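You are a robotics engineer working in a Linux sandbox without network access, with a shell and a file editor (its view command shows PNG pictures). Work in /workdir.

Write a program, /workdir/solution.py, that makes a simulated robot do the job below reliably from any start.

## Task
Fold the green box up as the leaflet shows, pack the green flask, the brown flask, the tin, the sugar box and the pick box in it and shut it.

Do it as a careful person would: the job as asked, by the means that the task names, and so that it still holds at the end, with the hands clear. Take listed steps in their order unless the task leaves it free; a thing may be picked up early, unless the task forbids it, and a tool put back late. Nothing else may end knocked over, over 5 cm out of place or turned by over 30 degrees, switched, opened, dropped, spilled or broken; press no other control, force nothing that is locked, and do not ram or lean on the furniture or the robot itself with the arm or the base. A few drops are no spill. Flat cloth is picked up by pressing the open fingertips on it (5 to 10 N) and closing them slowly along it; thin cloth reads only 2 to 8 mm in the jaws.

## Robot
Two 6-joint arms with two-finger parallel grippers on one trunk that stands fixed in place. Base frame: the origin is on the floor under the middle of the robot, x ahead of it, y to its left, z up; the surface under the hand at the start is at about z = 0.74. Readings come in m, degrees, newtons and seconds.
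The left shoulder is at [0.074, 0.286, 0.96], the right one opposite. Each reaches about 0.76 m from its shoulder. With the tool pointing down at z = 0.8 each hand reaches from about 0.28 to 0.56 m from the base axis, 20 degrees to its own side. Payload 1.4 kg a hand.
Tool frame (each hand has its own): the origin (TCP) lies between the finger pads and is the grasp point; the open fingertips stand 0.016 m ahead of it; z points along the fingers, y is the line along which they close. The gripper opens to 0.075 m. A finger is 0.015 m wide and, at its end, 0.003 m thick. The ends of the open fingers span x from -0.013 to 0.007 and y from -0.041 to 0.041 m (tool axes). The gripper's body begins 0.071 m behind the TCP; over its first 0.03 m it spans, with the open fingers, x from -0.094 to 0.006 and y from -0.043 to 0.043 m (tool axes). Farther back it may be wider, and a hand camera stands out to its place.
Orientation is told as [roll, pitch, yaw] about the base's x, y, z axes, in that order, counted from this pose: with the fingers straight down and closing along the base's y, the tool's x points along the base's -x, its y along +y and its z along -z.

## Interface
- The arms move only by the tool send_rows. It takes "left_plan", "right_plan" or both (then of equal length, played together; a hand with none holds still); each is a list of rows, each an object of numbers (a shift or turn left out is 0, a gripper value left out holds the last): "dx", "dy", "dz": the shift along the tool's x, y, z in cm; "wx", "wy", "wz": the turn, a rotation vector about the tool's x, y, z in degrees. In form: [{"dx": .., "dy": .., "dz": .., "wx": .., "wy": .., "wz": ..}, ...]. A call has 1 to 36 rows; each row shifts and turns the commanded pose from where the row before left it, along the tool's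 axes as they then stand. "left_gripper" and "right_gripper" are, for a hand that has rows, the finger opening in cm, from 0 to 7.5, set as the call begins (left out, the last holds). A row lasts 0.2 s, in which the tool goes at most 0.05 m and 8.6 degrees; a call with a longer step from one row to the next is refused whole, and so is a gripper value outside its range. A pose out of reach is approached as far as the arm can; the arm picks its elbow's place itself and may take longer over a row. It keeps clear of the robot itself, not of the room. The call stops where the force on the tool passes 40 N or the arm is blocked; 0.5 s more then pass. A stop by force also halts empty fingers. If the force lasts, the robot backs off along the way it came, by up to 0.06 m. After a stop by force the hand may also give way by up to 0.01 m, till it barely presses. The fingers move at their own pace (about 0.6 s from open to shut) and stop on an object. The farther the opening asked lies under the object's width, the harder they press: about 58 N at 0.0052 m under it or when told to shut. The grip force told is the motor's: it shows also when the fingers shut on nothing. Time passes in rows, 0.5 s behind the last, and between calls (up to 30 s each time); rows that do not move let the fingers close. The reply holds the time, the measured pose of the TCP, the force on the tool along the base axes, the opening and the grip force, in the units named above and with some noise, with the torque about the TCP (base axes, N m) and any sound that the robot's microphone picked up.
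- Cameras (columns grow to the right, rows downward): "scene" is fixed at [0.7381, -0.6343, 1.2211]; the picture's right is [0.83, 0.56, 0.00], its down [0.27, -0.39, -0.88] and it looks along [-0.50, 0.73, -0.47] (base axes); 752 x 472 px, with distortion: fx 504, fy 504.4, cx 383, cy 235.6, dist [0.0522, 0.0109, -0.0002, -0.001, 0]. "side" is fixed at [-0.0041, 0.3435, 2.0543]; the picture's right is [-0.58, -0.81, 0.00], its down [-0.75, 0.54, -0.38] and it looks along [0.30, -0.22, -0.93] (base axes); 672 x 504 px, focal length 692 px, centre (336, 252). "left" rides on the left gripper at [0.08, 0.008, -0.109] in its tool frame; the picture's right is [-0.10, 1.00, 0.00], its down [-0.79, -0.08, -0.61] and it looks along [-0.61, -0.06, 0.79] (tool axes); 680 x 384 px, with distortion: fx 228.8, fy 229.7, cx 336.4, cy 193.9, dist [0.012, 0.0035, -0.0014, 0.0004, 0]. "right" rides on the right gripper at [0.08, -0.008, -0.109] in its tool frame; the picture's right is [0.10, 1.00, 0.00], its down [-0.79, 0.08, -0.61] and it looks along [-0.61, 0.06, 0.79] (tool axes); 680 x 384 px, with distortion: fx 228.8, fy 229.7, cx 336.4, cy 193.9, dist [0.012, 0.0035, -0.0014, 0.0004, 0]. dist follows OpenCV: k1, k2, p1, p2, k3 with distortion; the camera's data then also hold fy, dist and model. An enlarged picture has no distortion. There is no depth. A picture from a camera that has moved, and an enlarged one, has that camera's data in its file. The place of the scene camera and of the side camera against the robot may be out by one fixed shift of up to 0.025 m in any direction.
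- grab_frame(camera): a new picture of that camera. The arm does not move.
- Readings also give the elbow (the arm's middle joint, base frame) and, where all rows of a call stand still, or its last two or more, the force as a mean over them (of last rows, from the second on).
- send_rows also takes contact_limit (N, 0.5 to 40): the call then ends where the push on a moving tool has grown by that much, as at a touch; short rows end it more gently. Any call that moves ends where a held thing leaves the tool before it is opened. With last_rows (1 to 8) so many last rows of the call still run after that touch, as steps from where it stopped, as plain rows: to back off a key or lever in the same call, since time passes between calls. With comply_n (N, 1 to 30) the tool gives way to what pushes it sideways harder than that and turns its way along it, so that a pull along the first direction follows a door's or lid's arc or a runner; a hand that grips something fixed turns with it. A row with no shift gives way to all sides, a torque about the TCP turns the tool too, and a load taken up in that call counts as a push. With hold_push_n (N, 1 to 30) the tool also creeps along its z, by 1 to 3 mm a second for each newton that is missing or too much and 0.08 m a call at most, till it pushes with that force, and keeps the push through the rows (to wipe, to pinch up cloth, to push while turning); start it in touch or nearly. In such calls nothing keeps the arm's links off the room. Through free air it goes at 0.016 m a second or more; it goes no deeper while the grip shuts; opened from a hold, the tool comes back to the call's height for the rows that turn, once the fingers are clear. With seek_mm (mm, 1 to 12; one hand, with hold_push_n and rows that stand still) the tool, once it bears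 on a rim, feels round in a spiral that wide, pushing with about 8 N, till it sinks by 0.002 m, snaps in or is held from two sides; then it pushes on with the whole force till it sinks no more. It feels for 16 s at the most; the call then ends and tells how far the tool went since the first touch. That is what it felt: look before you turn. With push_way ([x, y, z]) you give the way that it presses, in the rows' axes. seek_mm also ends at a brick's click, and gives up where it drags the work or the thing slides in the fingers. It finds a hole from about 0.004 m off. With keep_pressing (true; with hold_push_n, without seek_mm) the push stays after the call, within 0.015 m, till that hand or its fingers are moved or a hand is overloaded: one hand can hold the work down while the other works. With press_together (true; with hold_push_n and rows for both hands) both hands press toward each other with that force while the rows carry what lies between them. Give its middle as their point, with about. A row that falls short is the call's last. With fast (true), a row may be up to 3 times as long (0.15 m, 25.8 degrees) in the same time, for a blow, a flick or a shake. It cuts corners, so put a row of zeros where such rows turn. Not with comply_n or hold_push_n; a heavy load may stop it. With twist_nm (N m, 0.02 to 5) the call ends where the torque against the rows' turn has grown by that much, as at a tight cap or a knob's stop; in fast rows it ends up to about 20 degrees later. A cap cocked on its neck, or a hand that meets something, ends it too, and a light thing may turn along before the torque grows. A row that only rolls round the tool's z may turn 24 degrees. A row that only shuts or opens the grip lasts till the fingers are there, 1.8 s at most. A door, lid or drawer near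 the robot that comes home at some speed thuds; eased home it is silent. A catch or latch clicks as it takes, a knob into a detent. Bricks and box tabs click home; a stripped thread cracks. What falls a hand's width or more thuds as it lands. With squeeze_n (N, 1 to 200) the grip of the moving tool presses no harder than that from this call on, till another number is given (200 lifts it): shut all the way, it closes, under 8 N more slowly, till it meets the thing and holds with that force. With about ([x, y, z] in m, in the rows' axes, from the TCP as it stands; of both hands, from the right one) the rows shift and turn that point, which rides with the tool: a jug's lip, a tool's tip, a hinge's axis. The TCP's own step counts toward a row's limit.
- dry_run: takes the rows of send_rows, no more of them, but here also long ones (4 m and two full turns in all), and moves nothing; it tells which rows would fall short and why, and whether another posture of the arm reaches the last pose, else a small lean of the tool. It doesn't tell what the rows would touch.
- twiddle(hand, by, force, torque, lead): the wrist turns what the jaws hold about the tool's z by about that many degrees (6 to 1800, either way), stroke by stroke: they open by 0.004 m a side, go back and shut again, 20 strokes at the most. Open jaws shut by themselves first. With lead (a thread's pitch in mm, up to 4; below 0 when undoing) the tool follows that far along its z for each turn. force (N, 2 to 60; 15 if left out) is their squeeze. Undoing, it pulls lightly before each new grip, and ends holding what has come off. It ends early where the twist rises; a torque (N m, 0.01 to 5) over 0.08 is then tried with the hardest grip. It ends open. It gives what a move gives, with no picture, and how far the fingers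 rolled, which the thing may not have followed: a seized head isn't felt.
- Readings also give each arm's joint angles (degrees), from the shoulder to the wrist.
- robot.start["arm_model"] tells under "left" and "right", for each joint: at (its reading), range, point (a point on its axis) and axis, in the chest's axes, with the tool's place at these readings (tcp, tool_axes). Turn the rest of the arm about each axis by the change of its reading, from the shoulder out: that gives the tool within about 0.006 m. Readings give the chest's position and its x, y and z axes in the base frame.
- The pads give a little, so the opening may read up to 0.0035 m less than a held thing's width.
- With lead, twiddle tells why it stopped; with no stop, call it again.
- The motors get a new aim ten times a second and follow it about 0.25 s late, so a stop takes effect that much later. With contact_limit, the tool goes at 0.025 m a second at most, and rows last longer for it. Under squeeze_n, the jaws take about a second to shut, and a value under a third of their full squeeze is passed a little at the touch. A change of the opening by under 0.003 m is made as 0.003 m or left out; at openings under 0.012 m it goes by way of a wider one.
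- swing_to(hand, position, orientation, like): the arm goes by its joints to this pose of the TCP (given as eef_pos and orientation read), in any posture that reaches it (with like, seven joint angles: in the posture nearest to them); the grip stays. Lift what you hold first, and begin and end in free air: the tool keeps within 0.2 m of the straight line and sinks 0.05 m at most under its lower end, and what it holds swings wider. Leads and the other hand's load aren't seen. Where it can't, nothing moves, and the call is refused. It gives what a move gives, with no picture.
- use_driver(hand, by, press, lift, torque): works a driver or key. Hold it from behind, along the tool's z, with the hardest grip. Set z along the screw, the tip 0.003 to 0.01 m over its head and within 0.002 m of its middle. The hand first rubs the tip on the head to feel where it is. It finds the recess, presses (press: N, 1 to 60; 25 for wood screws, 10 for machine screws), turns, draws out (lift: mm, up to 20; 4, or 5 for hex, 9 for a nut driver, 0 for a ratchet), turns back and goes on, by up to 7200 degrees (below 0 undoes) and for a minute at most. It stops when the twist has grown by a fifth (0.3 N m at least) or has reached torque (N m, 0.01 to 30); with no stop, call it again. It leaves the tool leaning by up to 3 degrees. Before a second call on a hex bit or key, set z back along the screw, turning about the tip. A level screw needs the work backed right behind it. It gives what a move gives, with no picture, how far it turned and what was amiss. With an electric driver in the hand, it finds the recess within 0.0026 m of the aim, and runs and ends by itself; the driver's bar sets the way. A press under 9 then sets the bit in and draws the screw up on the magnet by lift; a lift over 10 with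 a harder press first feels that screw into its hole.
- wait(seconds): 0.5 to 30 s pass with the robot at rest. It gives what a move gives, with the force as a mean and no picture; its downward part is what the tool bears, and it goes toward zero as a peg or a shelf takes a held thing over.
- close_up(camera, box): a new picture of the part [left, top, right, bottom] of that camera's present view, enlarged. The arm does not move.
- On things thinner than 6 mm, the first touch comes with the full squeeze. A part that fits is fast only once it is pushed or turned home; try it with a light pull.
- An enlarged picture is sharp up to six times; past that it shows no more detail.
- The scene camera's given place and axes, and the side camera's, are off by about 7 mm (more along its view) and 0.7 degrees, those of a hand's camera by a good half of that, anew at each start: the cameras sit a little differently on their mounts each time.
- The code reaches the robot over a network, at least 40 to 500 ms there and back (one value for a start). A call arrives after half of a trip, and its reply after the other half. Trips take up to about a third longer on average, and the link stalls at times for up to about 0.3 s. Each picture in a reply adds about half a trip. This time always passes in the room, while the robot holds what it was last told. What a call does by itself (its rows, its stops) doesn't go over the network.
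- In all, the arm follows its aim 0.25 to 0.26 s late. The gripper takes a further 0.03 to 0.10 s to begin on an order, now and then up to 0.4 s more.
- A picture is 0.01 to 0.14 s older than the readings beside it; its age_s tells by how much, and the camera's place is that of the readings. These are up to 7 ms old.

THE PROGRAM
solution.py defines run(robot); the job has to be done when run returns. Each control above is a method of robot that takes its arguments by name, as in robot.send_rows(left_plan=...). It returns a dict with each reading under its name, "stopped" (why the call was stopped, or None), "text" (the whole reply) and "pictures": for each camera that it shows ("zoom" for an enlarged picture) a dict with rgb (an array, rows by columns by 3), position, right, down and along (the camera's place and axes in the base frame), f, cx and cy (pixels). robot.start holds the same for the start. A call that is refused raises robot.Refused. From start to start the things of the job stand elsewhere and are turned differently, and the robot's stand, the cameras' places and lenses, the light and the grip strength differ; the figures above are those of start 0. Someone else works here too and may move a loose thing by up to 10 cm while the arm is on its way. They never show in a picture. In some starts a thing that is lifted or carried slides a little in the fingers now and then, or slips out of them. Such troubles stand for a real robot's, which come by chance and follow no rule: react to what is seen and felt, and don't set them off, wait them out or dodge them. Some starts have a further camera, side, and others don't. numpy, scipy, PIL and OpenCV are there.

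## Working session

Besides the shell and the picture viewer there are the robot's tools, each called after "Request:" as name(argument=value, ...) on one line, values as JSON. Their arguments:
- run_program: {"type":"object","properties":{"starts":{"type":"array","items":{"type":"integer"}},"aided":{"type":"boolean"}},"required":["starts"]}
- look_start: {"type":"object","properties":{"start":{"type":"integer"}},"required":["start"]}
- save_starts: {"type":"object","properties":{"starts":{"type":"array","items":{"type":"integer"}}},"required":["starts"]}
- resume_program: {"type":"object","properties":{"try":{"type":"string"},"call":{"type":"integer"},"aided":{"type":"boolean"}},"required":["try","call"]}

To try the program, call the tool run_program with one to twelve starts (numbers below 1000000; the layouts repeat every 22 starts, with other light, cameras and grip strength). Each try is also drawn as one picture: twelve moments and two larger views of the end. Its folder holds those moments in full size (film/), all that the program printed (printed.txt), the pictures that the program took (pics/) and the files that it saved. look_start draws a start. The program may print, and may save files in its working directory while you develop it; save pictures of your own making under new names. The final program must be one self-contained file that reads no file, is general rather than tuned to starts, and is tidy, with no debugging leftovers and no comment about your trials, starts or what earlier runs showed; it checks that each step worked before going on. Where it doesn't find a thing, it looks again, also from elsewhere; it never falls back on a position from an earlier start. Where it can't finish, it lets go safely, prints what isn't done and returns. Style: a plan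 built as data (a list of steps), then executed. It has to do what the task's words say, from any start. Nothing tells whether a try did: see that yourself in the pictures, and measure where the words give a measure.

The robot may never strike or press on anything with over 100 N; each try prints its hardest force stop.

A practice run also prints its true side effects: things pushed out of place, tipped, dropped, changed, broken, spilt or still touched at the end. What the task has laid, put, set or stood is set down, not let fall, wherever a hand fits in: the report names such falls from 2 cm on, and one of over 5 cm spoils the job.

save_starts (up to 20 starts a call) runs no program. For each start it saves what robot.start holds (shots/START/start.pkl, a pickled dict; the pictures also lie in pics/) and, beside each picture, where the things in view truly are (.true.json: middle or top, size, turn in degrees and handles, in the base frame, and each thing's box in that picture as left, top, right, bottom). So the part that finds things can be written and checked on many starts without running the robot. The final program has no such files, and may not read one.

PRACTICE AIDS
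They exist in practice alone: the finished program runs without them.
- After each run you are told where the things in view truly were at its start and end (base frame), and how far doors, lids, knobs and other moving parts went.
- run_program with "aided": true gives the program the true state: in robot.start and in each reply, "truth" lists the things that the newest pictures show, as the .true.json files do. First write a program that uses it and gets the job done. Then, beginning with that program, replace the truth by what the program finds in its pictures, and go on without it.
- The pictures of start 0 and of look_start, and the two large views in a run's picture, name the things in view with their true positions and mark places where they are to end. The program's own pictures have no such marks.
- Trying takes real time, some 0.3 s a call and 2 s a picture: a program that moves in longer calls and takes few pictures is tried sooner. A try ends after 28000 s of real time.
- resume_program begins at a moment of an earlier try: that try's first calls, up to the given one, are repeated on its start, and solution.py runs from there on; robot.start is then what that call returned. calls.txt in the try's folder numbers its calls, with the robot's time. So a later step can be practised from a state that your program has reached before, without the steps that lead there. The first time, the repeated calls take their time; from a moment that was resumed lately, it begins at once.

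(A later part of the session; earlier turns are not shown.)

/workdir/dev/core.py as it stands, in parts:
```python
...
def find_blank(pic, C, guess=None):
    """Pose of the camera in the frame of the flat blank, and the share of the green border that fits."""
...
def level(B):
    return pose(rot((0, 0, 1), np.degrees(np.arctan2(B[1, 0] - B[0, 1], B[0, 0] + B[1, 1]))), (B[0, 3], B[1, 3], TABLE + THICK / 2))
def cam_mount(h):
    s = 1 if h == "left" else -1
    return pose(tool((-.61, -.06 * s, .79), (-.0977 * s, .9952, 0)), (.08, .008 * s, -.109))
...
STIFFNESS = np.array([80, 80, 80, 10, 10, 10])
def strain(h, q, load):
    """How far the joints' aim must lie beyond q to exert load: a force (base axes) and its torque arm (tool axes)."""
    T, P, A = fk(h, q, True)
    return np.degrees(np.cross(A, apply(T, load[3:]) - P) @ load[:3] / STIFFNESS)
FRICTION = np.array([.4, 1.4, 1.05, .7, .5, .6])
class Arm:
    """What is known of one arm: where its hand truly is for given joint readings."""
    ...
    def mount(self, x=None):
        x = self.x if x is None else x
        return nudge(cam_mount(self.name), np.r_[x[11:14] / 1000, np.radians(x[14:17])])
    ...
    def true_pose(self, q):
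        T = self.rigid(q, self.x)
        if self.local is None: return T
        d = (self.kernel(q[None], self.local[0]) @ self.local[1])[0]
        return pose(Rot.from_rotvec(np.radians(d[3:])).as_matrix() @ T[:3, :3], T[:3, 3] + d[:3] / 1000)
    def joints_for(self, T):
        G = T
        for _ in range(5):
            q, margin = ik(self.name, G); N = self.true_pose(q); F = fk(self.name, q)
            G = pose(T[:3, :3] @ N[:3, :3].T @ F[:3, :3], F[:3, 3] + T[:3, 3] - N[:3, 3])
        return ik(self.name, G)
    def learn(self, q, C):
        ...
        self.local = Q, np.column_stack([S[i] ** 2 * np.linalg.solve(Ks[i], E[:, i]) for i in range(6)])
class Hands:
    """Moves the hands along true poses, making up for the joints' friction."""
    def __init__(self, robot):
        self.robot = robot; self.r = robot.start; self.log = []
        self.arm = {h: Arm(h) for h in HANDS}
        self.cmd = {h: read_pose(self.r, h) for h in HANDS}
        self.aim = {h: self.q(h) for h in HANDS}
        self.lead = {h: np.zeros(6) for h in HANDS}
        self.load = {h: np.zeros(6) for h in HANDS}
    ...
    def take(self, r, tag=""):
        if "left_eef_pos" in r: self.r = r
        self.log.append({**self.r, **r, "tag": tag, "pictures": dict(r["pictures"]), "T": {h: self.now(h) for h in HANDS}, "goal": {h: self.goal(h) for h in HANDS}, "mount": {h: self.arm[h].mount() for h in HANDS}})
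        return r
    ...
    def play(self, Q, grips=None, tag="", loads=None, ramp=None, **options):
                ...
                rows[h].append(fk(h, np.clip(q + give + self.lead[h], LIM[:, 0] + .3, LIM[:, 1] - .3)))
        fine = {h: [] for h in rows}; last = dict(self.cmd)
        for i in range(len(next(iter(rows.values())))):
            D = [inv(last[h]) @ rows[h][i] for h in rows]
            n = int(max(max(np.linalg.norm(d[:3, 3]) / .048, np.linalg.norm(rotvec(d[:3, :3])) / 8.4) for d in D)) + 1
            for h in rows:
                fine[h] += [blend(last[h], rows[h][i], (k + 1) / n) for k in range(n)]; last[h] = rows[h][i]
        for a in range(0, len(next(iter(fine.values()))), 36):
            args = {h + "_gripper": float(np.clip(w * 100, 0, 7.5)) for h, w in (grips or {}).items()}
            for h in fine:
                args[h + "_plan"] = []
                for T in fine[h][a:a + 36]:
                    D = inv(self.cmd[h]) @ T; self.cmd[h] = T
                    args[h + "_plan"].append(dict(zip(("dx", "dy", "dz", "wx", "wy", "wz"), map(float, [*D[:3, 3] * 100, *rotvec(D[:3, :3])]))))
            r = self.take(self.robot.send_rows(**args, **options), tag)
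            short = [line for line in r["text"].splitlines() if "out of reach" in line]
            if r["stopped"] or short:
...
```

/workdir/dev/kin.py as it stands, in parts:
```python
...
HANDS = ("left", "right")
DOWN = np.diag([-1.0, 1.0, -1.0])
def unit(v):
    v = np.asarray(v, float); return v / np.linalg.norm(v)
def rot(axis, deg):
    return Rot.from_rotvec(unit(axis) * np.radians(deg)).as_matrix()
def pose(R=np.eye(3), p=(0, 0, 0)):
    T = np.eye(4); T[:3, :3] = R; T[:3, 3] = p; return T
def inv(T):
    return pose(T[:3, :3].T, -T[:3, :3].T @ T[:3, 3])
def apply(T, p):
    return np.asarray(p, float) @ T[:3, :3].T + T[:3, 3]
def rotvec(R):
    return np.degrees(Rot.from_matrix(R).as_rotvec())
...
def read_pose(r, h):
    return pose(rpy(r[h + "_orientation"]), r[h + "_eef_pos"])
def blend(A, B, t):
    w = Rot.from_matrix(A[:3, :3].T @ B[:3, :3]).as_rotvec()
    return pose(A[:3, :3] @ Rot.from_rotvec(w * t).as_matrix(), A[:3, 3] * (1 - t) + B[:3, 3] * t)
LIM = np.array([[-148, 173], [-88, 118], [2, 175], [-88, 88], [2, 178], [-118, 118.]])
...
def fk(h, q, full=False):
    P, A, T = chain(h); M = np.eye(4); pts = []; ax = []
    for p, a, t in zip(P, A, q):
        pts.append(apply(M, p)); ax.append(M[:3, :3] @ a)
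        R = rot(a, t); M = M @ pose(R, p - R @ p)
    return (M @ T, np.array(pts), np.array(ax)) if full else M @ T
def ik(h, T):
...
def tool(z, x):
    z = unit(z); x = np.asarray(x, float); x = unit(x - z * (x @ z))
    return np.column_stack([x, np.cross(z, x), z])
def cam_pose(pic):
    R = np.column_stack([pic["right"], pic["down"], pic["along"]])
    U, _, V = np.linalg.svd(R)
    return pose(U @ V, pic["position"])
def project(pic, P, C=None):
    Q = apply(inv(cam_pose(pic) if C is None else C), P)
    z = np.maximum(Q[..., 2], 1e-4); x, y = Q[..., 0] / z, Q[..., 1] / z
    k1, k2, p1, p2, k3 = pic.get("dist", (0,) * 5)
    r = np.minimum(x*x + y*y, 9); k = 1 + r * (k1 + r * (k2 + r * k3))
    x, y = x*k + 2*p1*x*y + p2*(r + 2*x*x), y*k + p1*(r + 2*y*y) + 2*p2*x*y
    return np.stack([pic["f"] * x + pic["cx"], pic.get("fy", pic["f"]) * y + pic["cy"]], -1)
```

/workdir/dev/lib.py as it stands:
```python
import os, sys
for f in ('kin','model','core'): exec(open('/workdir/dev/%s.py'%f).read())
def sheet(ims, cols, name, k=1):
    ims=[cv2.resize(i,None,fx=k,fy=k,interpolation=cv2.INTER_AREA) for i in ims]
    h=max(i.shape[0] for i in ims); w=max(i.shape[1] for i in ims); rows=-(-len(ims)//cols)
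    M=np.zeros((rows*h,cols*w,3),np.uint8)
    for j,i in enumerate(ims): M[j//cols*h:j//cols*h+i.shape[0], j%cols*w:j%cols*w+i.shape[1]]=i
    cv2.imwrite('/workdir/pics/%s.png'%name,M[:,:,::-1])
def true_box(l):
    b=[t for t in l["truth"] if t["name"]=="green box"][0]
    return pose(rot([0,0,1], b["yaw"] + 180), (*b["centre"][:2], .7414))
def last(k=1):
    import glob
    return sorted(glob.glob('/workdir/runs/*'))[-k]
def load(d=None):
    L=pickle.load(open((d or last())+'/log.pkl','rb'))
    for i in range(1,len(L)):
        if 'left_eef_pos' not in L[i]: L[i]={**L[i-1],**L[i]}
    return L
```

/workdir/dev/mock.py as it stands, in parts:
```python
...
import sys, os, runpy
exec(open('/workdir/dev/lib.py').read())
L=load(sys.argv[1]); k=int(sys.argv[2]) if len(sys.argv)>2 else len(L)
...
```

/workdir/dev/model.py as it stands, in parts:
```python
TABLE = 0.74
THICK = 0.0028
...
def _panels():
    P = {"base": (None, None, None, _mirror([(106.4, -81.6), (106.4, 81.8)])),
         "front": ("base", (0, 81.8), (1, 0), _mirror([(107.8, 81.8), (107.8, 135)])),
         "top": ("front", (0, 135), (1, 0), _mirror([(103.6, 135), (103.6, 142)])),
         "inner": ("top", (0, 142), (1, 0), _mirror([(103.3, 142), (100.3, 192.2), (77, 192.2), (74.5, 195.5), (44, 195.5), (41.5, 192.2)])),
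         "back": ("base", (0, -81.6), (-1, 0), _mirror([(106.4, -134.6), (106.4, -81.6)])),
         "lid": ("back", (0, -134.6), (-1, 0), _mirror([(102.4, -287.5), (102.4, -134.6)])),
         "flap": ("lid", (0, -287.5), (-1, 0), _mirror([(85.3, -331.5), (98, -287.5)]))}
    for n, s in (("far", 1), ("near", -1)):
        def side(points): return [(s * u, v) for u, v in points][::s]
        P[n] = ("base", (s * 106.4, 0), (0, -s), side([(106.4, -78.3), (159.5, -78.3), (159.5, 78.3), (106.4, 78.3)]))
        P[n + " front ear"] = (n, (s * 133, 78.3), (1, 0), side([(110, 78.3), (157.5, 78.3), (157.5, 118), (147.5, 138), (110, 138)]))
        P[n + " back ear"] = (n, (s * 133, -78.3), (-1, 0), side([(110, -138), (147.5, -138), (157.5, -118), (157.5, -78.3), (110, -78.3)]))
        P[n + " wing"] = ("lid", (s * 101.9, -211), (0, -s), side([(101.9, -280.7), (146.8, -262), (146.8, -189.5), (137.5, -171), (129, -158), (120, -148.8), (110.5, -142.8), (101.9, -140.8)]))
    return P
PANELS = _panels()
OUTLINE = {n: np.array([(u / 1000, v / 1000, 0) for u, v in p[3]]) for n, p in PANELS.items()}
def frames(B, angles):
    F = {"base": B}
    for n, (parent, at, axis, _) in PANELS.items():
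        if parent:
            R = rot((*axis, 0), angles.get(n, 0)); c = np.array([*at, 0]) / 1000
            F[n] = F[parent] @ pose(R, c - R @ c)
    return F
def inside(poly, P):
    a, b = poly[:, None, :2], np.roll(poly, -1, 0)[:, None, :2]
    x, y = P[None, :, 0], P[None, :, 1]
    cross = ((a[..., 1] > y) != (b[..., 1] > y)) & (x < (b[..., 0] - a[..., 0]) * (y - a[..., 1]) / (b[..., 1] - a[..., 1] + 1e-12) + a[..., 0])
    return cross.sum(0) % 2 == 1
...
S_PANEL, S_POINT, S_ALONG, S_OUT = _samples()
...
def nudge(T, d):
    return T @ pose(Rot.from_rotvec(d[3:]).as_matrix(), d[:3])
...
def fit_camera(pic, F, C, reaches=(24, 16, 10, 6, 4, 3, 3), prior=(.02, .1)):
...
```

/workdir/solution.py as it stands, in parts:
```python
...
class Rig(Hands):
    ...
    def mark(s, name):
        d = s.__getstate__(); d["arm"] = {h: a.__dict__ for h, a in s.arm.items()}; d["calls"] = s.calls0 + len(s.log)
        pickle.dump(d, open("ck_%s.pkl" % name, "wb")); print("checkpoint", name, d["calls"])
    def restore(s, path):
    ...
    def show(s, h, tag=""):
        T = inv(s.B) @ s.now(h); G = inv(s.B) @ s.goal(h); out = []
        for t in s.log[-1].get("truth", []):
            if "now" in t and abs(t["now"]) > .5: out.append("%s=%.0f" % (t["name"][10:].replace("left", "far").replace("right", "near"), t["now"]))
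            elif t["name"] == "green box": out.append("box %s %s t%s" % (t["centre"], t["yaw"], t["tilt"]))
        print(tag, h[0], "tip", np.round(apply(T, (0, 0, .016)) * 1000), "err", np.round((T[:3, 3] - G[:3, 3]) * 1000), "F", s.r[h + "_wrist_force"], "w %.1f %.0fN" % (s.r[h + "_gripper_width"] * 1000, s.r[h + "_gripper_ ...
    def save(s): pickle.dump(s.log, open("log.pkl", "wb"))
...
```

View /workdir/pics/v.png

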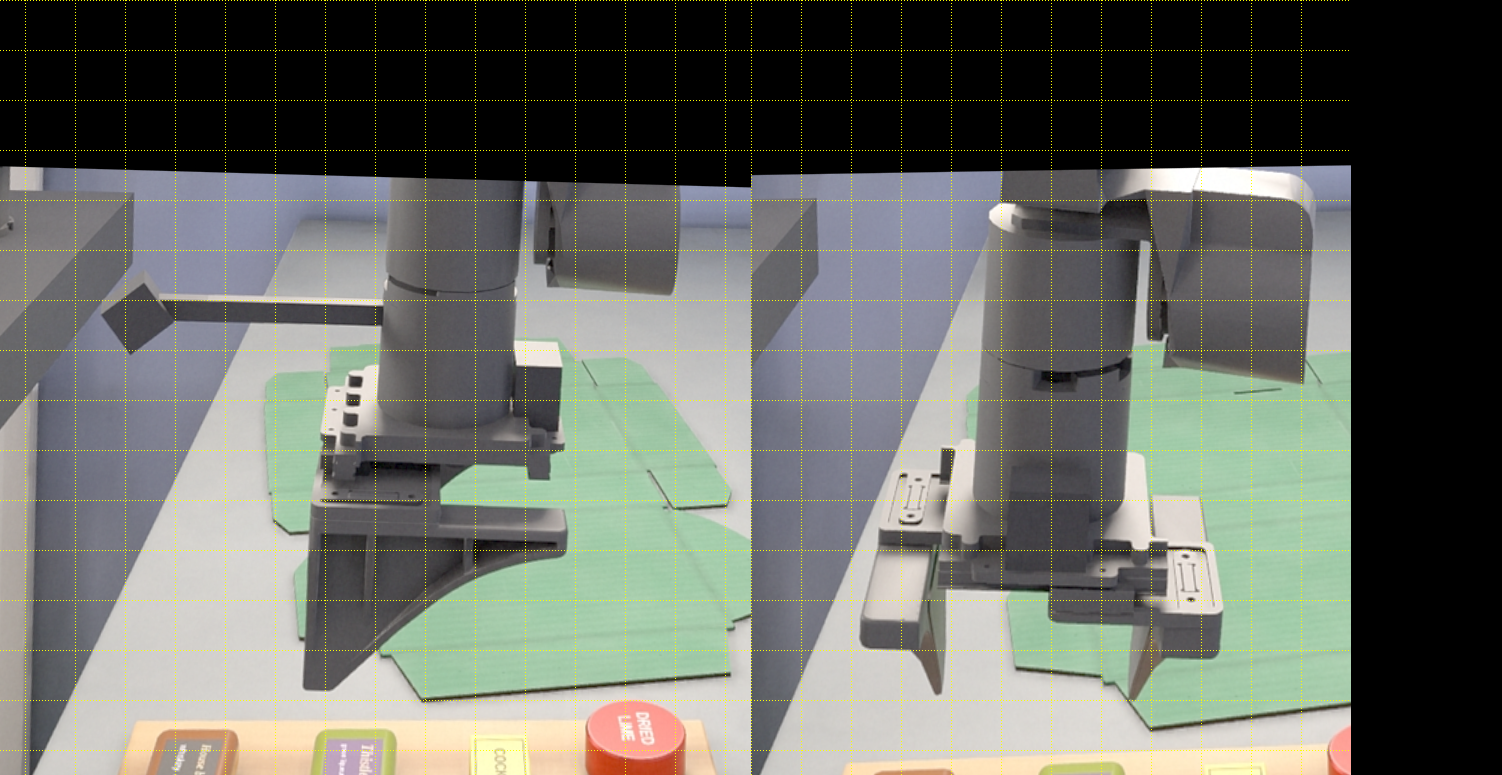

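```bash
cd /workdir
cat > dev/plan.py <<'EOF'
"""Offline: clearance model of the arms, to choose attitudes."""
exec(open('/workdir/dev/lib.py').read())
from scipy.spatial.distance import cdist
import itertools, functools
@functools.lru_cache(None)
def hand_spheres(h, w):
    S = []; w = w * 1000
    for s in (-1, 1):
        for z in (1.5, 10, 20, 30, 41, 52, 66):
            t = np.interp(z, (0, 30, 52, 62), (3, 12, 18, 26)); x0 = np.interp(z, (0, 41, 56, 62), (-7, -48, -72, -94)); r = min(t / 2, 7)
            for x in np.linspace(6 - r, x0 + r, int((6 - x0) / 12) + 2):
                for y in {r, t - r}: S.append((x, s * (w / 2 + y), 16 - z, r))
        S += [(x, s * (w / 2 + 20), -62, 10) for x in (-4, -20, -36)]
    S += [(x, y, -80, 10) for x in np.linspace(-4, -84, 5) for y in (-33, -11, 11, 33)] + [(-84, 0, -100, 14)]
    S += [(-44, 0, z, 29) for z in (-105, -130, -155, -180)] + [(80, 8 if h == "left" else -8, -109, 16), (55, 0, -112, 7), (35, 0, -112, 7), (15, 0, -112, 7)]
    return np.array(S) / 1000
def spheres(h, T, w=0):
    q, m = ik(h, T); S = hand_spheres(h, w); _, P, A = fk(h, q, True)
    out = np.cross(A[3], P[4] - P[3]); out /= np.linalg.norm(out); out *= np.sign(out @ (P[3] - P[2]) + 1e-9) if 0 else 1
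    a5 = A[4] * (1 if h == "left" else -1)
    arm = [(*(P[4] + a5 * .063), .038), (*(P[4] * .4 + P[3] * .6 + a5 * .045), .035)] + [(*(P[3] * t + P[2] * (1 - t)), .04) for t in np.linspace(0, 1, 6)] + [(*(P[1] * t + P[2] * (1 - t)), .04) for t in np.linspace(.2, 1, 5)]
    return np.vstack([np.column_stack([apply(T, S[:, :3]), S[:, 3]]), arm]), q, m
def gap(A, B): return (cdist(A[:, :3], B[:, :3]) - A[:, 3:] - B[:, 3]).min()
def plate_gap(S):
    S = S[:-5]; d = np.maximum(np.abs(S[:, :3] - [0, 0, .89]) - [.15, .45, .03], 0)
    return (np.linalg.norm(d, axis=1) - S[:, 3]).min()
@functools.lru_cache(None)
def panel_points(n):
    o = OUTLINE[n]; g = np.array([(u, v, 0) for u in np.arange(o[:, 0].min(), o[:, 0].max(), .012) for v in np.arange(o[:, 1].min(), o[:, 1].max(), .012)])
    return np.vstack([g[inside(o, g)], S_POINT[S_PANEL == list(PANELS).index(n)]])
def box_spheres(B, angles, skip=()):
    F = frames(B, angles); P = np.vstack([apply(F[n], panel_points(n)) for n in PANELS if n not in skip])
    P = P[P[:, 2] > TABLE + .008]
    return np.column_stack([P, np.full(len(P), .0014)]) if len(P) else np.array([[9, 9, 9, 0.]])
def attitude(az, a=0, b=0):
    return Rot.from_rotvec(np.radians([-b, a, 0])).as_matrix() @ tool((0, 0, -1), (np.cos(np.radians(az)), np.sin(np.radians(az)), 0))
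def tip_pose(R, p, y=0, x=0): return pose(R, np.asarray(p, float) - R @ (x, y, .016))
def score(h, att, pts, B, w=0):
    """-> joint margin (deg; elbow counted from 32), plate gap mm, table gap of the body mm, spheres"""
    out = [spheres(h, B @ tip_pose(attitude(*att), p), w) for p in pts]
    m = min(min(o[2], o[1][2] - 32 + 8) for o in out); S = [o[0] for o in out]
    body = min((s[:, 2] - s[:, 3])[np.linalg.norm(s[:, :3] - apply(B, p), axis=1) > .065].min() for s, p in zip(S, pts)) - TABLE
    return m, min(plate_gap(s) for s in S) * 1000, body * 1000, np.vstack(S)
BS = [pose(p=(x, .36, .7414)) for x in (.37, .43)]
def search(h, pts, azs, As, Bs, w=0, need=6):
    res = []
    for att in itertools.product(azs, As, Bs):
        r = []
        for B in BS:
            r.append(score(h, att, pts, B, w))
            if r[-1][0] < need or r[-1][1] < 22 or r[-1][2] < 15: break
        else: res.append((att, min(x[0] for x in r), min(x[1] for x in r), [x[3] for x in r]))
    return res
def pair(pushers, holders, n=4):
    out = []
    for p in pushers:
        for at, k in holders:
            g = min(gap(a, b) for a, b in zip(p[3], k[3])) * 1000
            out.append((min(g, 55) + .5 * min(p[1], 20) + .5 * min(k[1], 20) - .35 * np.hypot(*p[0][1:]) - .2 * np.hypot(*k[0][1:]), p[0], round(p[1]), round(p[2]), at, k[0], round(k[1]), round(g)))
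    for o in sorted(out, reverse=True)[:n]: print("  push", o[1], "margin", o[2], "plate", o[3], "| hold", o[4], o[5], "margin", o[6], "gap", o[7])
EOF
cat > /tmp/p1.py <<'EOF'
exec(open('/workdir/dev/plan.py').read())
def holders(h,spots,azs,As,Bs):
    out=[]
    for at in spots:
        r=search(h,[(*at,0)],azs,As,Bs,need=8)
        best={}
        for k in r:
            c=np.hypot(*k[0][1:])-.3*min(k[1],20)
            if k[0][0] not in best or c<best[k[0][0]][0]: best[k[0][0]]=(c,k)
        out+=[(at,k) for c,k in best.values()]
    return out
HR=holders("right",[(-.06,-.17),(0,-.17),(.05,-.17),(0,-.21),(-.05,-.25),(0,-.26)],range(150,360,30),range(-35,1,7),range(-42,1,7))
for at,k in HR: print(at,k[0],round(k[1]),end='; ')
print()
for name,pts,azs,As,Bs,spots in (
 ("far",[(.172,-.05,0),(.14,-.05,.03),(.075,-.05,.027)],(90,135,180,225,270),(0,-10,-20),(0,15),lambda a:a[1]>-.18),
 ("near",[(-.172,-.05,0),(-.14,-.05,.03),(-.075,-.05,.027)],(80,90,270,285),(0,10,20),(0,15,-15),lambda a:a[1]>-.18),
 ("far back ear",[(.135,-.118,.03),(.08,-.11,.03),(.085,-.045,.03)],(90,110),(0,-10),(0,15),lambda a:1),
 ("near back ear",[(-.135,-.118,.03),(-.08,-.11,.03),(-.085,-.045,.03)],(75,90,),(0,10),(0,15),lambda a:1),
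 ("far wing",[(.16,-.225,0),(.13,-.225,.03),(.065,-.225,.012)],(90,135,180,225,270),(0,-10,-20),(0,15,30),lambda a:1),
 ("near wing",[(-.16,-.225,0),(-.13,-.225,.03),(-.065,-.225,.012)],(45,70,90),(0,10,20),(0,15,30),lambda a:1),
 ):
    print(name); pair(search("left",pts,azs,As,Bs),[x for x in HR if spots(x[0])])
EOF
time python3 /tmp/p1.py
```

```text
(-0.06, -0.17) (150, -7, -14) 20; (-0.06, -0.17) (180, -14, -14) 18; (-0.06, -0.17) (210, -7, -21) 11; (-0.06, -0.17) (240, -14, -21) 25; (-0.06, -0.17) (270, -7, -21) 15; (-0.06, -0.17) (300, -14, -14) 18; (-0.06, -0.17) (330, -7, -14) 25; (0, -0.17) (150, -21, -14) 22; (0, -0.17) (180, -21, -21) 25; (0, -0.17) (210, -21, -21) 12; (0, -0.17) (240, -14, -28) 15; (0, -0.17) (270, -21, -21) 15; (0, -0.17) (300, -14, -21) 14; (0, -0.17) (330, -7, -21) 19; (0.05, -0.17) (150, -21, -21) 10; (0.05, -0.17) (180, -28, -21) 12; (0.05, -0.17) (210, -28, -28) 22; (0.05, -0.17) (240, -28, -28) 20; (0.05, -0.17) (270, -21, -28) 10; (0.05, -0.17) (300, -14, -28) 9; (0.05, -0.17) (330, -21, -21) 21; (0, -0.21) (150, -7, -14) 10; (0, -0.21) (180, -14, -14) 12; (0, -0.21) (210, -21, -14) 20; (0, -0.21) (240, -14, -21) 22; (0, -0.21) (270, -7, -21) 12; (0, -0.21) (300, -14, -14) 22; (0, -0.21) (330, -7, -14) 22; (-0.05, -0.25) (150, -7, 0) 27; (-0.05, -0.25) (180, -7, -7) 30; (-0.05, -0.25) (210, -7, -7) 18; (-0.05, -0.25) (240, -7, -7) 15; (-0.05, -0.25) (270, -7, -7) 23; (-0.05, -0.25) (300, 0, -7) 22; (-0.05, -0.25) (330, 0, 0) 19; (0, -0.26) (150, -7, -7) 23; (0, -0.26) (180, -14, -7) 26; (0, -0.26) (210, -7, -14) 15; (0, -0.26) (240, -7, -14) 15; (0, -0.26) (270, -14, -7) 21; (0, -0.26) (300, -7, -7) 19; (0, -0.26) (330, 0, -7) 18; 
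far
  push (270, -10, 0) margin 32 plate 186 | hold (-0.06, -0.17) (330, -7, -14) margin 25 gap 82
  push (270, -10, 0) margin 32 plate 186 | hold (-0.06, -0.17) (300, -14, -14) margin 18 gap 68
  push (270, -10, 15) margin 24 plate 175 | hold (-0.06, -0.17) (330, -7, -14) margin 25 gap 87
  push (90, -10, 15) margin 27 plate 189 | hold (-0.06, -0.17) (330, -7, -14) margin 25 gap 72
near
  push (270, 10, 15) margin 26 plate 29 | hold (0, -0.17) (150, -21, -14) margin 22 gap 61
  push (270, 10, 0) margin 20 plate 27 | hold (0.05, -0.17) (210, -28, -28) margin 22 gap 71
  push (285, 10, 15) margin 24 plate 26 | hold (0, -0.17) (180, -21, -21) margin 25 gap 61
  push (270, 10, 15) margin 26 plate 29 | hold (0, -0.17) (180, -21, -21) margin 25 gap 69
far back ear
  push (90, 0, 15) margin 23 plate 188 | hold (-0.05, -0.25) (330, 0, 0) margin 19 gap 60
  push (110, -10, 15) margin 42 plate 200 | hold (-0.05, -0.25) (330, 0, 0) margin 19 gap 69
  push (110, -10, 15) margin 42 plate 200 | hold (-0.05, -0.25) (300, 0, -7) margin 22 gap 59
  push (110, -10, 15) margin 42 plate 200 | hold (-0.05, -0.25) (270, -7, -7) margin 23 gap 58
near back ear
  push (90, 0, 15) margin 20 plate 42 | hold (0, -0.26) (180, -14, -7) margin 26 gap 56
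  push (90, 0, 15) margin 20 plate 42 | hold (0, -0.26) (210, -7, -14) margin 15 gap 66
  push (90, 10, 15) margin 22 plate 59 | hold (0, -0.26) (210, -7, -14) margin 15 gap 52
  push (75, 10, 15) margin 7 plate 40 | hold (0, -0.26) (210, -7, -14) margin 15 gap 58
far wing
  push (180, -10, 30) margin 7 plate 168 | hold (-0.05, -0.25) (150, -7, 0) margin 27 gap 39
  push (180, -10, 30) margin 7 plate 168 | hold (0, -0.26) (150, -7, -7) margin 23 gap 37
  push (180, -20, 30) margin 41 plate 157 | hold (-0.05, -0.25) (150, -7, 0) margin 27 gap 30
  push (180, -20, 30) margin 41 plate 157 | hold (0, -0.26) (150, -7, -7) margin 23 gap 28
near wing
  push (90, 10, 30) margin 24 plate 36 | hold (0, -0.26) (150, -7, -7) margin 23 gap -11
  push (90, 20, 30) margin 34 plate 55 | hold (0, -0.26) (150, -7, -7) margin 23 gap -11
  push (70, 20, 30) margin 22 plate 31 | hold (0, -0.26) (150, -7, -7) margin 23 gap -11
  push (70, 20, 30) margin 22 plate 31 | hold (0, -0.26) (210, -7, -14) margin 15 gap -21
real	0m3.793s
user	0m3.733s
sys	0m0.103s
```

```bash
cd /workdir && python3 - <<'EOF'
s=open('/workdir/dev/core.py').read()
i=s.index('class Hands:')
open('/workdir/dev/core.py','w').write(s[:i])
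s=open('/workdir/dev/kin.py').read()
s=s.replace('''def rot(axis, deg):
    return Rot.from_rotvec(unit(axis) * np.radians(deg)).as_matrix()
''','''def rot(axis, deg):
    return cv2.Rodrigues(unit(axis) * np.radians(deg))[0]
''')
open('/workdir/dev/kin.py','w').write(s)
EOF
cat > dev/hands.py <<'EOF'
from collections import namedtuple
TIP = np.array([0, 0, .016])
UP = np.array([0, 0, 1.])
Way = namedtuple("Way", "pose force speed free rest", defaults=((0, 0, 0), .1, False, 0))
class Trouble(Exception):
    pass
def attitude(az, a=0, b=0):
    """Fingers down, the camera toward the azimuth az, the hand's top leaning by a toward x and by b toward y."""
    return Rot.from_rotvec(np.radians([-b, a, 0])).as_matrix() @ tool(-UP, rot(UP, az)[:, 0])
def tip_pose(R, p, y=0, x=0):
    return pose(R, np.asarray(p, float) - R @ (x, y, TIP[2]))
def shifted(T, d):
    return pose(p=d) @ T
class Hands:
    """Moves the hands along true poses, making up for the joints' friction and give."""
    def __init__(self, robot):
        self.robot = robot; self.r = robot.start; self.log = []
        self.arm = {h: Arm(h) for h in HANDS}
        self.cmd, self.aim, self.lead, self.force = {}, {}, {}, {}
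        self.bears = {h: TIP for h in HANDS}
        for h in HANDS: self.resync(h)
    def resync(self, h):
        self.cmd[h] = read_pose(self.r, h); self.aim[h] = self.q(h); self.lead[h] = np.zeros(6); self.force[h] = np.zeros(3)
    def q(self, h): return ik(h, read_pose(self.r, h))[0]
    def now(self, h): return self.arm[h].true_pose(self.q(h))
    def goal(self, h): return self.arm[h].true_pose(self.aim[h])
    def camera(self, h): return self.now(h) @ self.arm[h].mount()
    def width(self, h): return self.r[h + "_gripper_width"]
    def felt(self, h):
        """The force that the fingers exert, as the give of the joints tells it."""
        q = self.q(h); T, P, A = fk(h, q, True); w = 1 / np.radians(FRICTION)
        give = np.radians(ik(h, self.cmd[h])[0] - q - self.lead[h])
        return np.linalg.lstsq(np.cross(A, apply(T, self.bears[h]) - P) * (w / STIFFNESS)[:, None], give * w, rcond=None)[0]
    def take(self, r, tag=""):
        if "left_eef_pos" in r: self.r = r
        self.log.append({**self.r, **r, "tag": tag, "pictures": dict(r["pictures"]), "T": {h: self.now(h) for h in HANDS}, "goal": {h: self.goal(h) for h in HANDS}, "mount": {h: self.arm[h].mount() for h in HANDS}, "B": getattr(self, "B", None), "angles": dict(getattr(self, "angles", {}))})
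        return r
    def picture(self, cam, tag=""):
        return self.take(self.robot.grab_frame(camera=cam), tag)["pictures"][cam]
    def track(self, h, ways):
        """Per row, the joints' aim and the force to exert."""
        rows = [(self.aim[h], self.force[h])]; last = self.goal(h)
        for w in [ways] if isinstance(ways, Way) else ways:
            to = last if w.pose is None else w.pose; q0, f0 = rows[-1]
            if w.free:
                q1, margin = self.arm[h].joints_for(to)
                n = int(np.abs((q1 - q0) / [4, 4, 5, 6, 6, 8]).max()) + 1
                part = [(q, margin) for q in np.linspace(q0, q1, n + 1)[1:]]
            else:
                D = inv(last) @ to
                n = int(max(np.linalg.norm(D[:3, 3]) / w.speed, np.linalg.norm(rotvec(D[:3, :3])) / 35) / .2) + 1
                part = [self.arm[h].joints_for(blend(last, to, (k + 1) / n)) for k in range(n)]
            if min(m for _, m in part) < -3: raise Trouble("the %s hand does not reach so far %s" % (h, np.round(min(part, key=lambda p: p[1])[0])))
            rows += [(q, f0 + (np.array(w.force) - f0) * (k + 1) / n) for k, (q, _) in enumerate(part)]
            rows += rows[-1:] * w.rest; last = to
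        return rows[1:]
    def go(self, left=None, right=None, grips=None, tag="", **options):
        grips = grips or {}
        ways = {h: w for h, w in (("left", left), ("right", right)) if w is not None}
        tracks = {h: self.track(h, w) for h, w in ways.items()}
        for h in grips: tracks.setdefault(h, [(self.aim[h], self.force[h])])
        aims = {h: [] for h in tracks}; count = max(map(len, tracks.values()))
        for h, rows in tracks.items():
            for q, force in rows + rows[-1:] * (count - len(rows)):
                self.lead[h] = np.clip(self.lead[h] + 6 * (q - self.aim[h]), -FRICTION, FRICTION)
                self.aim[h], self.force[h] = q, force
                aims[h].append(self.command(h))
        return self.send(aims, grips, tag, **options)
    def command(self, h):
        q = self.aim[h] + self.lead[h] + strain(h, self.aim[h], np.r_[self.force[h], self.bears[h]])
        return fk(h, np.clip(q, LIM[:, 0] + .3, LIM[:, 1] - .3))
    def send(self, aims, grips, tag, **options):
        fine = {h: [] for h in aims}; last = dict(self.cmd)
        for row in zip(*aims.values()):
            steps = [inv(last[h]) @ T for h, T in zip(aims, row)]
            n = int(max(max(np.linalg.norm(D[:3, 3]) / .048, np.linalg.norm(rotvec(D[:3, :3])) / 8.4) for D in steps)) + 1
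            for h, T in zip(aims, row):
                fine[h] += [blend(last[h], T, (k + 1) / n) for k in range(n)]; last[h] = T
        for first in range(0, len(fine[h]), 36):
            args = {h + "_gripper": float(np.clip(w * 100, 0, 7.5)) for h, w in grips.items()}
            for h in fine:
                args[h + "_plan"] = []
                for T in fine[h][first:first + 36]:
                    D = inv(self.cmd[h]) @ T; self.cmd[h] = T
                    args[h + "_plan"].append(dict(zip(("dx", "dy", "dz", "wx", "wy", "wz"), map(float, [*D[:3, 3] * 100, *rotvec(D[:3, :3])]))))
            r = self.take(self.robot.send_rows(**args, **options), tag)
            why = r["stopped"] or next((line for line in r["text"].splitlines() if "out of reach" in line), None)
            if why:
                for h in fine: self.resync(h)
                raise Trouble(why)
        return r
    def settle(self, *hands, tol=.0015, rounds=3):
        """Works off what the friction has left of the way."""
        for _ in range(rounds):
            off = [h for h in hands if np.linalg.norm(self.now(h)[:3, 3] - self.goal(h)[:3, 3]) > tol]
            if not off: return
            for h in off:
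                e = self.aim[h] - self.q(h); lag = self.lead[h] + e
                self.lead[h] = np.where(np.abs(e) < .1, self.lead[h], np.sign(e) * np.where(e * lag > 0, np.maximum(np.abs(lag), FRICTION * .8), FRICTION * .7))
            self.send({h: [self.command(h)] * 2 for h in off}, {}, "settle")
    def over(self, h, T, height=.09):
        """The ways up from where the hand is, across at that height over the table and down to T."""
        def high(T): return shifted(T, UP * max(0, TABLE + height - apply(T, TIP)[2]))
        return [Way(None), Way(high(self.goal(h))), Way(high(T), free=True), Way(T, speed=.08)]
EOF
cat > dev/exp.py <<'EOF'
def true_name(n): return n[10:].replace("left", "far").replace("right", "near").replace("lid wing", "wing").replace("lid flap", "flap").replace(" side", "").replace("wall top", "top").replace(" wall", "")
class Rig(Job):
    calls0 = 0; off = None
    def mark(s, name):
        d = {k: v for k, v in s.__dict__.items() if k not in ("robot", "log", "r")}; d["arm"] = {h: a.__dict__ for h, a in s.arm.items()}; d["calls"] = s.calls0 + len(s.log)
        pickle.dump(d, open("ck_%s.pkl" % name, "wb")); print("ck", name, d["calls"])
    def restore(s, path):
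        d = pickle.load(open("/workdir/runs/" + path, "rb"))
        for h, a in d.pop("arm").items(): s.arm[h].__dict__.update(a)
        s.__dict__.update(d); s.calls0 = d["calls"]
        if "left_eef_pos" not in s.r: s.r = s.robot.wait(seconds=.5); s.calls0 += 1
    def zoom(s, P, size, tag="v", cam="scene"):
        p = s.fixed[cam]; H, W = p["rgb"].shape[:2]; P = apply(s.B, P)
        c = project(p, P); k = size * p["f"] / np.linalg.norm(P - p["position"]) / 2
        b = [max(0, c[0] - k * W / H), max(0, c[1] - k), min(W, c[0] + k * W / H), min(H, c[1] + k)]
        return s.take(s.robot.close_up(camera=cam, box=[int(v) for v in b]), tag)["pictures"]["zoom"]
    def truth(s):
        T = (s.log[-1] if s.log else s.r).get("truth", []); b = [t for t in T if t["name"] == "green box"]
        return (pose(rot(UP, b[0]["yaw"] + 180), (*b[0]["centre"][:2], .7414)) if b else None), {true_name(t["name"]): t["now"] for t in T if "now" in t}, (b[0] if b else None)
    def peek(s):
        B, a, _ = s.truth()
        if B is not None: s.B = s.off @ B
        s.angles.update(a)
    def show(s, h, tag="", only=None):
        T = inv(s.B) @ s.now(h); G = inv(s.B) @ s.goal(h); B, a, b = s.truth(); r = lambda v, k=1000: " ".join("%.0f" % (x * k) for x in v)
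        box = "" if B is None or s.off is None else "box %s %.0f t%d" % (r((inv(s.B) @ s.off @ B)[:2, 3]), rotvec((inv(s.B) @ s.off @ B)[:3, :3])[2], b["tilt"])
        print(tag, "tip", r(apply(T, TIP)), "err", r(apply(T, TIP) - apply(G, TIP)), "F", " ".join("%.1f" % x for x in s.felt(h)), "w%.0f" % (s.width(h) * 1000), box, "|", ", ".join("%s=%.0f" % (k, v) for k, v in sorted(a.items()) if (k in only if only else abs(v) > 2)))
    def save(s): pickle.dump(s.log, open("log.pkl", "wb"))
EOF
cat > dev/job.py <<'EOF'
def lean_pose(h, p, tilt, spin=0, lean=0):
    e = unit((np.asarray(p) - [.06, .3 if h == "left" else -.3, 0]) * [1, 1, 0])
    return tip_pose(rot(np.cross(e, UP), tilt) @ rot(e, lean) @ rot(UP, spin) @ tool(-UP, -e), p)
PARK = {"left": tip_pose(attitude(200), (.3, .45, .92)), "right": tip_pose(attitude(180), (.33, -.3, .95))}
class Crease:
    """A panel's hinge as it lies in the room, at a place along it."""
    def __init__(self, F, name, along):
        parent, at, axis, _ = PANELS[name]; R = F[parent][:3, :3]
        a = np.array([*axis, 0.]); d = np.cross(UP, a); c = np.array([*at, 0]) / 1000
        self.length = ((OUTLINE[name] - c) @ d).max()
        self.at = apply(F[parent], np.where(a != 0, along, c)); self.flat, self.up, self.axis = R @ d, R @ UP, R @ a
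    def out(self, angle): return rot(self.axis, angle) @ self.flat
    def inward(self, angle): return rot(self.axis, angle) @ self.up
def touching(R, p, push):
    """The pose in which the end of the shut fingers touches p, pushing that way."""
    y, x = abs(R[:, 1] @ push), abs(R[:, 0] @ push)
    return tip_pose(R, p - push * (.003 * y + .006 * x))
class Job(Hands):
    def __init__(self, robot):
        super().__init__(robot); self.angles = {}
    def see_flat(self, h):
        pic = self.picture(h, "cal"); C = self.camera(h)
        X, _ = find_blank(pic, C, self.B)
        if X is None: return
        C2, n, total = fit_camera(pic, frames(self.B, {}), self.B @ X, reaches=(6, 4, 3))
        if n > 60 and n > .55 * total: self.arm[h].learn(self.q(h), C2)
        print("cal", h, n, total, np.round((C2 @ inv(self.arm[h].mount()) - C @ inv(self.arm[h].mount()))[:3, 3] * 1000))
    def find(self):
        P = self.robot.start["pictures"]; self.fixed = {c: P[c] for c in ("scene", "side") if c in P}
        flat = frames(np.eye(4), {})
        X = {c: fit_camera(P[c], flat, find_blank(P[c], cam_pose(P[c]))[0], reaches=(6, 4, 3))[0] for c in ("left", "scene")}
        B = level(cam_pose(P["scene"]) @ inv(X["scene"])); tip = (B @ X["left"] @ inv(cam_mount("left")))[:3, 3]
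        B[:2, 3] += (read_pose(self.r, "left")[:3, 3] - tip)[:2]; self.B = B
        self.arm["left"].learn(self.q("left"), B @ X["left"])
    def calibrate(self, h, views):
        for u, v, z, spin, lean, tilt in views:
            self.go(**{h: Way(lean_pose(h, apply(self.B, (u, v, z)), tilt, spin, lean), free=True, rest=1)}); self.see_flat(h)
    def drag(self, to):
        G = tip_pose(attitude(180), (0, -.05, .0014)); press = -8 * UP
        pull = press + 4 * unit((to @ G - self.B @ G)[:3, 3])
        self.go(self.over("left", shifted(self.B @ G, .01 * UP)) + [Way(self.B @ G, speed=.03), Way(None, press, rest=1)], grips={"left": .075})
        self.go([Way(None, pull), Way(to @ G, pull, .06, rest=1), Way(None, press), Way(None), Way(shifted(to @ G, .06 * UP))])
    def hold(self, h, at, att, force=20):
        T = self.B @ tip_pose(attitude(*att), (*at, .0014))
        self.go(**{h: self.over(h, shifted(T, .012 * UP)) + [Way(T, speed=.03), Way(None, -force * UP, rest=1)]}, grips={h: 0})
    def park(self, h):
        self.go(**{h: self.over(h, PARK[h])[:3]})
    def lift(self, h, name, along, att, length=None, peak=45, push=5, need=2.5):
        """Pushes on the flat panel's edge and takes it up by friction, so that it stays a little raised."""
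        c = Crease(frames(self.B, self.angles), name, along); R = self.B[:3, :3] @ attitude(*att); L = length or c.length
        def at(angle, gap=0): return touching(R, c.at + c.out(angle) * (L + gap) - UP * THICK / 2, -c.flat)
        self.go(**{h: self.over(h, shifted(at(0, .009), .01 * UP))}, grips={h: 0}); self.settle(h)
        self.go(**{h: [Way(at(0, .008), speed=.03), Way(None, -2.5 * UP), Way(at(0), -2.5 * UP - c.flat * (push + 1), .02, rest=1)]}); self.show(h, "in", [name])
        self.go(**{h: [Way(at(a), -c.out(a) * push + c.inward(a) * need * (.3 + .7 * a / peak), .06) for a in np.linspace(0, peak, 5)[1:]]}); self.show(h, "lifted", [name, "back", "lid", "top", "inner"])
        self.go(**{h: [Way(at(peak, .014), speed=.1), Way(at(peak / 2, .014)), Way(at(0, .014) + pose(np.zeros((3, 3)), UP * .006) - np.diag([0, 0, 0, 1]))]}); self.show(h, "dropped", [name])
    def sweep(self, h, name, along, att, radius, angles, need=3.5, cap=7):
        """Pushes the raised panel round its crease."""
        c = Crease(frames(self.B, self.angles), name, along); R = self.B[:3, :3] @ attitude(*att); start = self.angles[name]
        depth = min(.011, c.length * np.sin(np.radians(start)) - .001)
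        def at(a, gap=0):
            if a < 89: return touching(R, c.at + c.out(a) * c.length + c.flat * (gap + .001) - UP * depth, -c.flat)
            return touching(R, c.at + c.out(a) * radius - c.inward(a) * (THICK / 2 + gap), c.inward(a))
        def force(a, f): return c.inward(a) * f * min(1, .2 + (a - start) / 50) - c.out(a) * np.interp(a, (45, 80), (3, 0))
        self.go(**{h: [Way(at(start, .008), speed=.05), Way(at(start), force(start, need), .03)]}); last = start
        for end in angles:
            self.go(**{h: [Way(at(a), force(a, need), .05) for a in np.linspace(last, end, int((end - last) / 15) + 2)[1:]]}); last = end
            self.show(h, "sweep %d" % end, [name])
            if end >= 90: need = np.clip(self.felt(h) @ c.inward(end), 1, cap)
        back = np.linspace(last, 90, 4)[1:]
        self.go(**{h: [Way(at(a, .002), force(a, need) * (a - 90) / (last - 90), .06) for a in back] + [Way(at(90, .025))]}); self.show(h, "free", [name])
    def turn_ear(self, h, name, att, peak=150, radius=.038, need=1.):
        s = 1 if name.startswith("far") else -1
        c = Crease(frames(self.B, self.angles), name, s * .1384); R = self.B[:3, :3] @ attitude(*att); start = min(self.angles.get(name, 0), 80)
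        def at(a, gap=0): return touching(R, c.at + c.out(a) * radius - c.inward(a) * (THICK / 2 + gap), c.inward(a))
        self.go(**{h: self.over(h, at(start, .016))}, grips={h: 0})
        for first, end in ((start, 90), (90, peak)):
            self.go(**{h: [Way(at(a), c.inward(a) * need * min(1, a / 60), .05) for a in np.linspace(first, end, 6)]}); self.show(h, "ear %d" % end, [name, name.split()[0]])
        self.go(**{h: [Way(at(a, g), speed=.06) for a, g in ((peak - 20, .002), (peak - 40, .004), (peak - 60, .008), (peak - 70, .012))] + [Way(shifted(at(peak - 70, .012), .05 * UP))]}); self.show(h, "free", [name, name.split()[0]])
EOF
cat > dev/mk.sh <<'EOF'
#!/bin/bash
cd /workdir; cat dev/kin.py dev/model.py dev/core.py dev/hands.py dev/job.py dev/exp.py "$@" > solution.py
EOF
cat > dev/e3.py <<'EOF'
def run(robot):
    g = Rig(robot)
    try:
        g.find(); g.off = g.B @ inv(g.truth()[0])
        g.calibrate("left", [(-.06, .05, .12, 0, 0, 15), (0, -.05, .1, 60, 0, 10)])
        to = pose(p=(np.clip(g.B[0, 3] - .04, .375, .43), .36, g.B[2, 3]))
        g.drag(to); g.picture("side"); g.peek(); print("B", g.B[:3, 3], rotvec(g.B[:3, :3]))
        g.calibrate("left", [(-.06, .05, .12, 0, 0, 15), (.1, -.02, .1, 85, 0, 10), (-.1, -.05, .1, 85, 0, 10), (.0, -.1, .1, -75, 20, 10), (0.1, -.2, .1, 0, -25, 35)])
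        g.park("left")
        g.calibrate("right", [(-.08, -.3, .14, 0, 0, 25), (-.03, -.25, .1, 70, 0, 30), (0, -.2, .1, -70, 15, 35), (0, -.15, .1, 0, -20, 45)])
        g.mark("cal")
        for name, at, hatt, att in (("far", (-.06, -.17), (330, -7, -14), (270, -10, 0)), ("near", (0, -.17), (180, -21, -21), (270, 10, 10))):
            g.park("left"); g.hold("right", at, hatt); g.picture("side"); g.peek()
            g.lift("left", name, -.05, att); g.peek()
            g.sweep("left", name, -.05, att, .042, (60, 100, 135, 145)); g.go(g.over("left", g.goal("left"))[:2]); g.picture("left", "v"); g.peek()
        g.mark("sides")
    finally: g.save()
EOF
cat > dev/mock.py <<'EOF'
"""Ideal robot, to catch crashes and reach problems: mock.py RUN_DIR [log index] ; env A="far=20,..." sets the truth angles, BOX=x,y"""
import sys, os, runpy
exec(open('/workdir/dev/lib.py').read())
if sys.argv[1].startswith('shots'): L=[pickle.load(open(sys.argv[1]+'/start.pkl','rb'))]
else: L=load(sys.argv[1])
k=int(sys.argv[2]) if len(sys.argv)>2 else len(L)
NAMES=["right side","left side","front wall","wall top","inner wall","back wall","lid","lid flap"]+[s+p for s in("left ","right ") for p in("front ear","back ear","lid wing")]
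class R:
    class Refused(Exception): pass
    def __init__(s):
        s.start=dict(L[min(k,len(L))-1]); s.cmd={h:read_pose(s.start,h) for h in HANDS}; s.r=dict(s.start); s.n=0; s.rows=0
        s.pics={c:p for l in L[:k] for c,p in l['pictures'].items()}
        T={t['name']:dict(t) for l in L[:k] for t in l.get('truth',[])}
        T.setdefault('green box',dict(name='green box',centre=[.371,.251,.741],yaw=-179,tilt=0))
        for n in NAMES:
            T.setdefault('green box '+n,dict(name='green box '+n,now=0))
            if T['green box '+n]['now']<5: T['green box '+n]['now']=float(os.environ.get('A',0)) if 'side' in n or 'wing' in n or 'flap' in n else 0
        s.start['truth']=list(T.values()); T={k:dict(v) for k,v in T.items()}
        if os.environ.get('BOX'): T['green box']['centre']=[*eval(os.environ['BOX']),.741]; T['green box']['yaw']=180
        s.r['truth']=list(T.values())
    def put(s,h): s.r[h+'_eef_pos']=list(s.cmd[h][:3,3]); s.r[h+'_orientation']=list(Rot.from_matrix(s.cmd[h][:3,:3]@DOWN).as_euler('xyz',degrees=True))
    def send_rows(s,**a):
        s.n+=1; s.rows+=len(a.get('left_plan') or a['right_plan'])
        for h in HANDS:
            for r in a.get(h+'_plan',[]):
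                d=[r.get(x,0) for x in('dx','dy','dz','wx','wy','wz')]
                assert np.linalg.norm(d[:3])<=5 and np.linalg.norm(d[3:])<=8.6,d
                s.cmd[h]=nudge(s.cmd[h],np.r_[np.array(d[:3])/100,np.radians(d[3:])])
            s.put(h)
            if h+'_gripper' in a: s.r[h+'_gripper_width']=a[h+'_gripper']/100
        return dict(s.r,pictures={},stopped=None,text='')
    def wait(s,seconds): return dict(s.r,pictures={},stopped=None)
    def grab_frame(s,camera):
        p=dict(s.pics.get(camera) or next(iter(s.pics.values()))); p['rgb']=p['rgb']*0; p.pop('green',0)
        return dict(pictures={camera:p},stopped=None,truth=s.r['truth'])
    def close_up(s,camera,box): return dict(pictures={'zoom':next(iter(s.pics.values()))},stopped=None,truth=s.r['truth'])
os.makedirs('/tmp/mock',exist_ok=True); os.chdir('/tmp/mock')
import io, contextlib
buf=io.StringIO(); r=R(); t0=time.time()
try:
    with contextlib.redirect_stdout(buf): runpy.run_path('/workdir/solution.py')['run'](r)
finally:
    print('mock calls',r.n,'rows',r.rows,'cpu %.0f'%(time.time()-t0),'| last:',buf.getvalue().splitlines()[-1:])
EOF
dev/mk.sh dev/e3.py && A=18 BOX=.375,.36 python3 dev/mock.py shots/0 2>&1 | tail -5
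```

```text
mock calls 47 rows 457 cpu 4 | last: ['ck sides 63']
```

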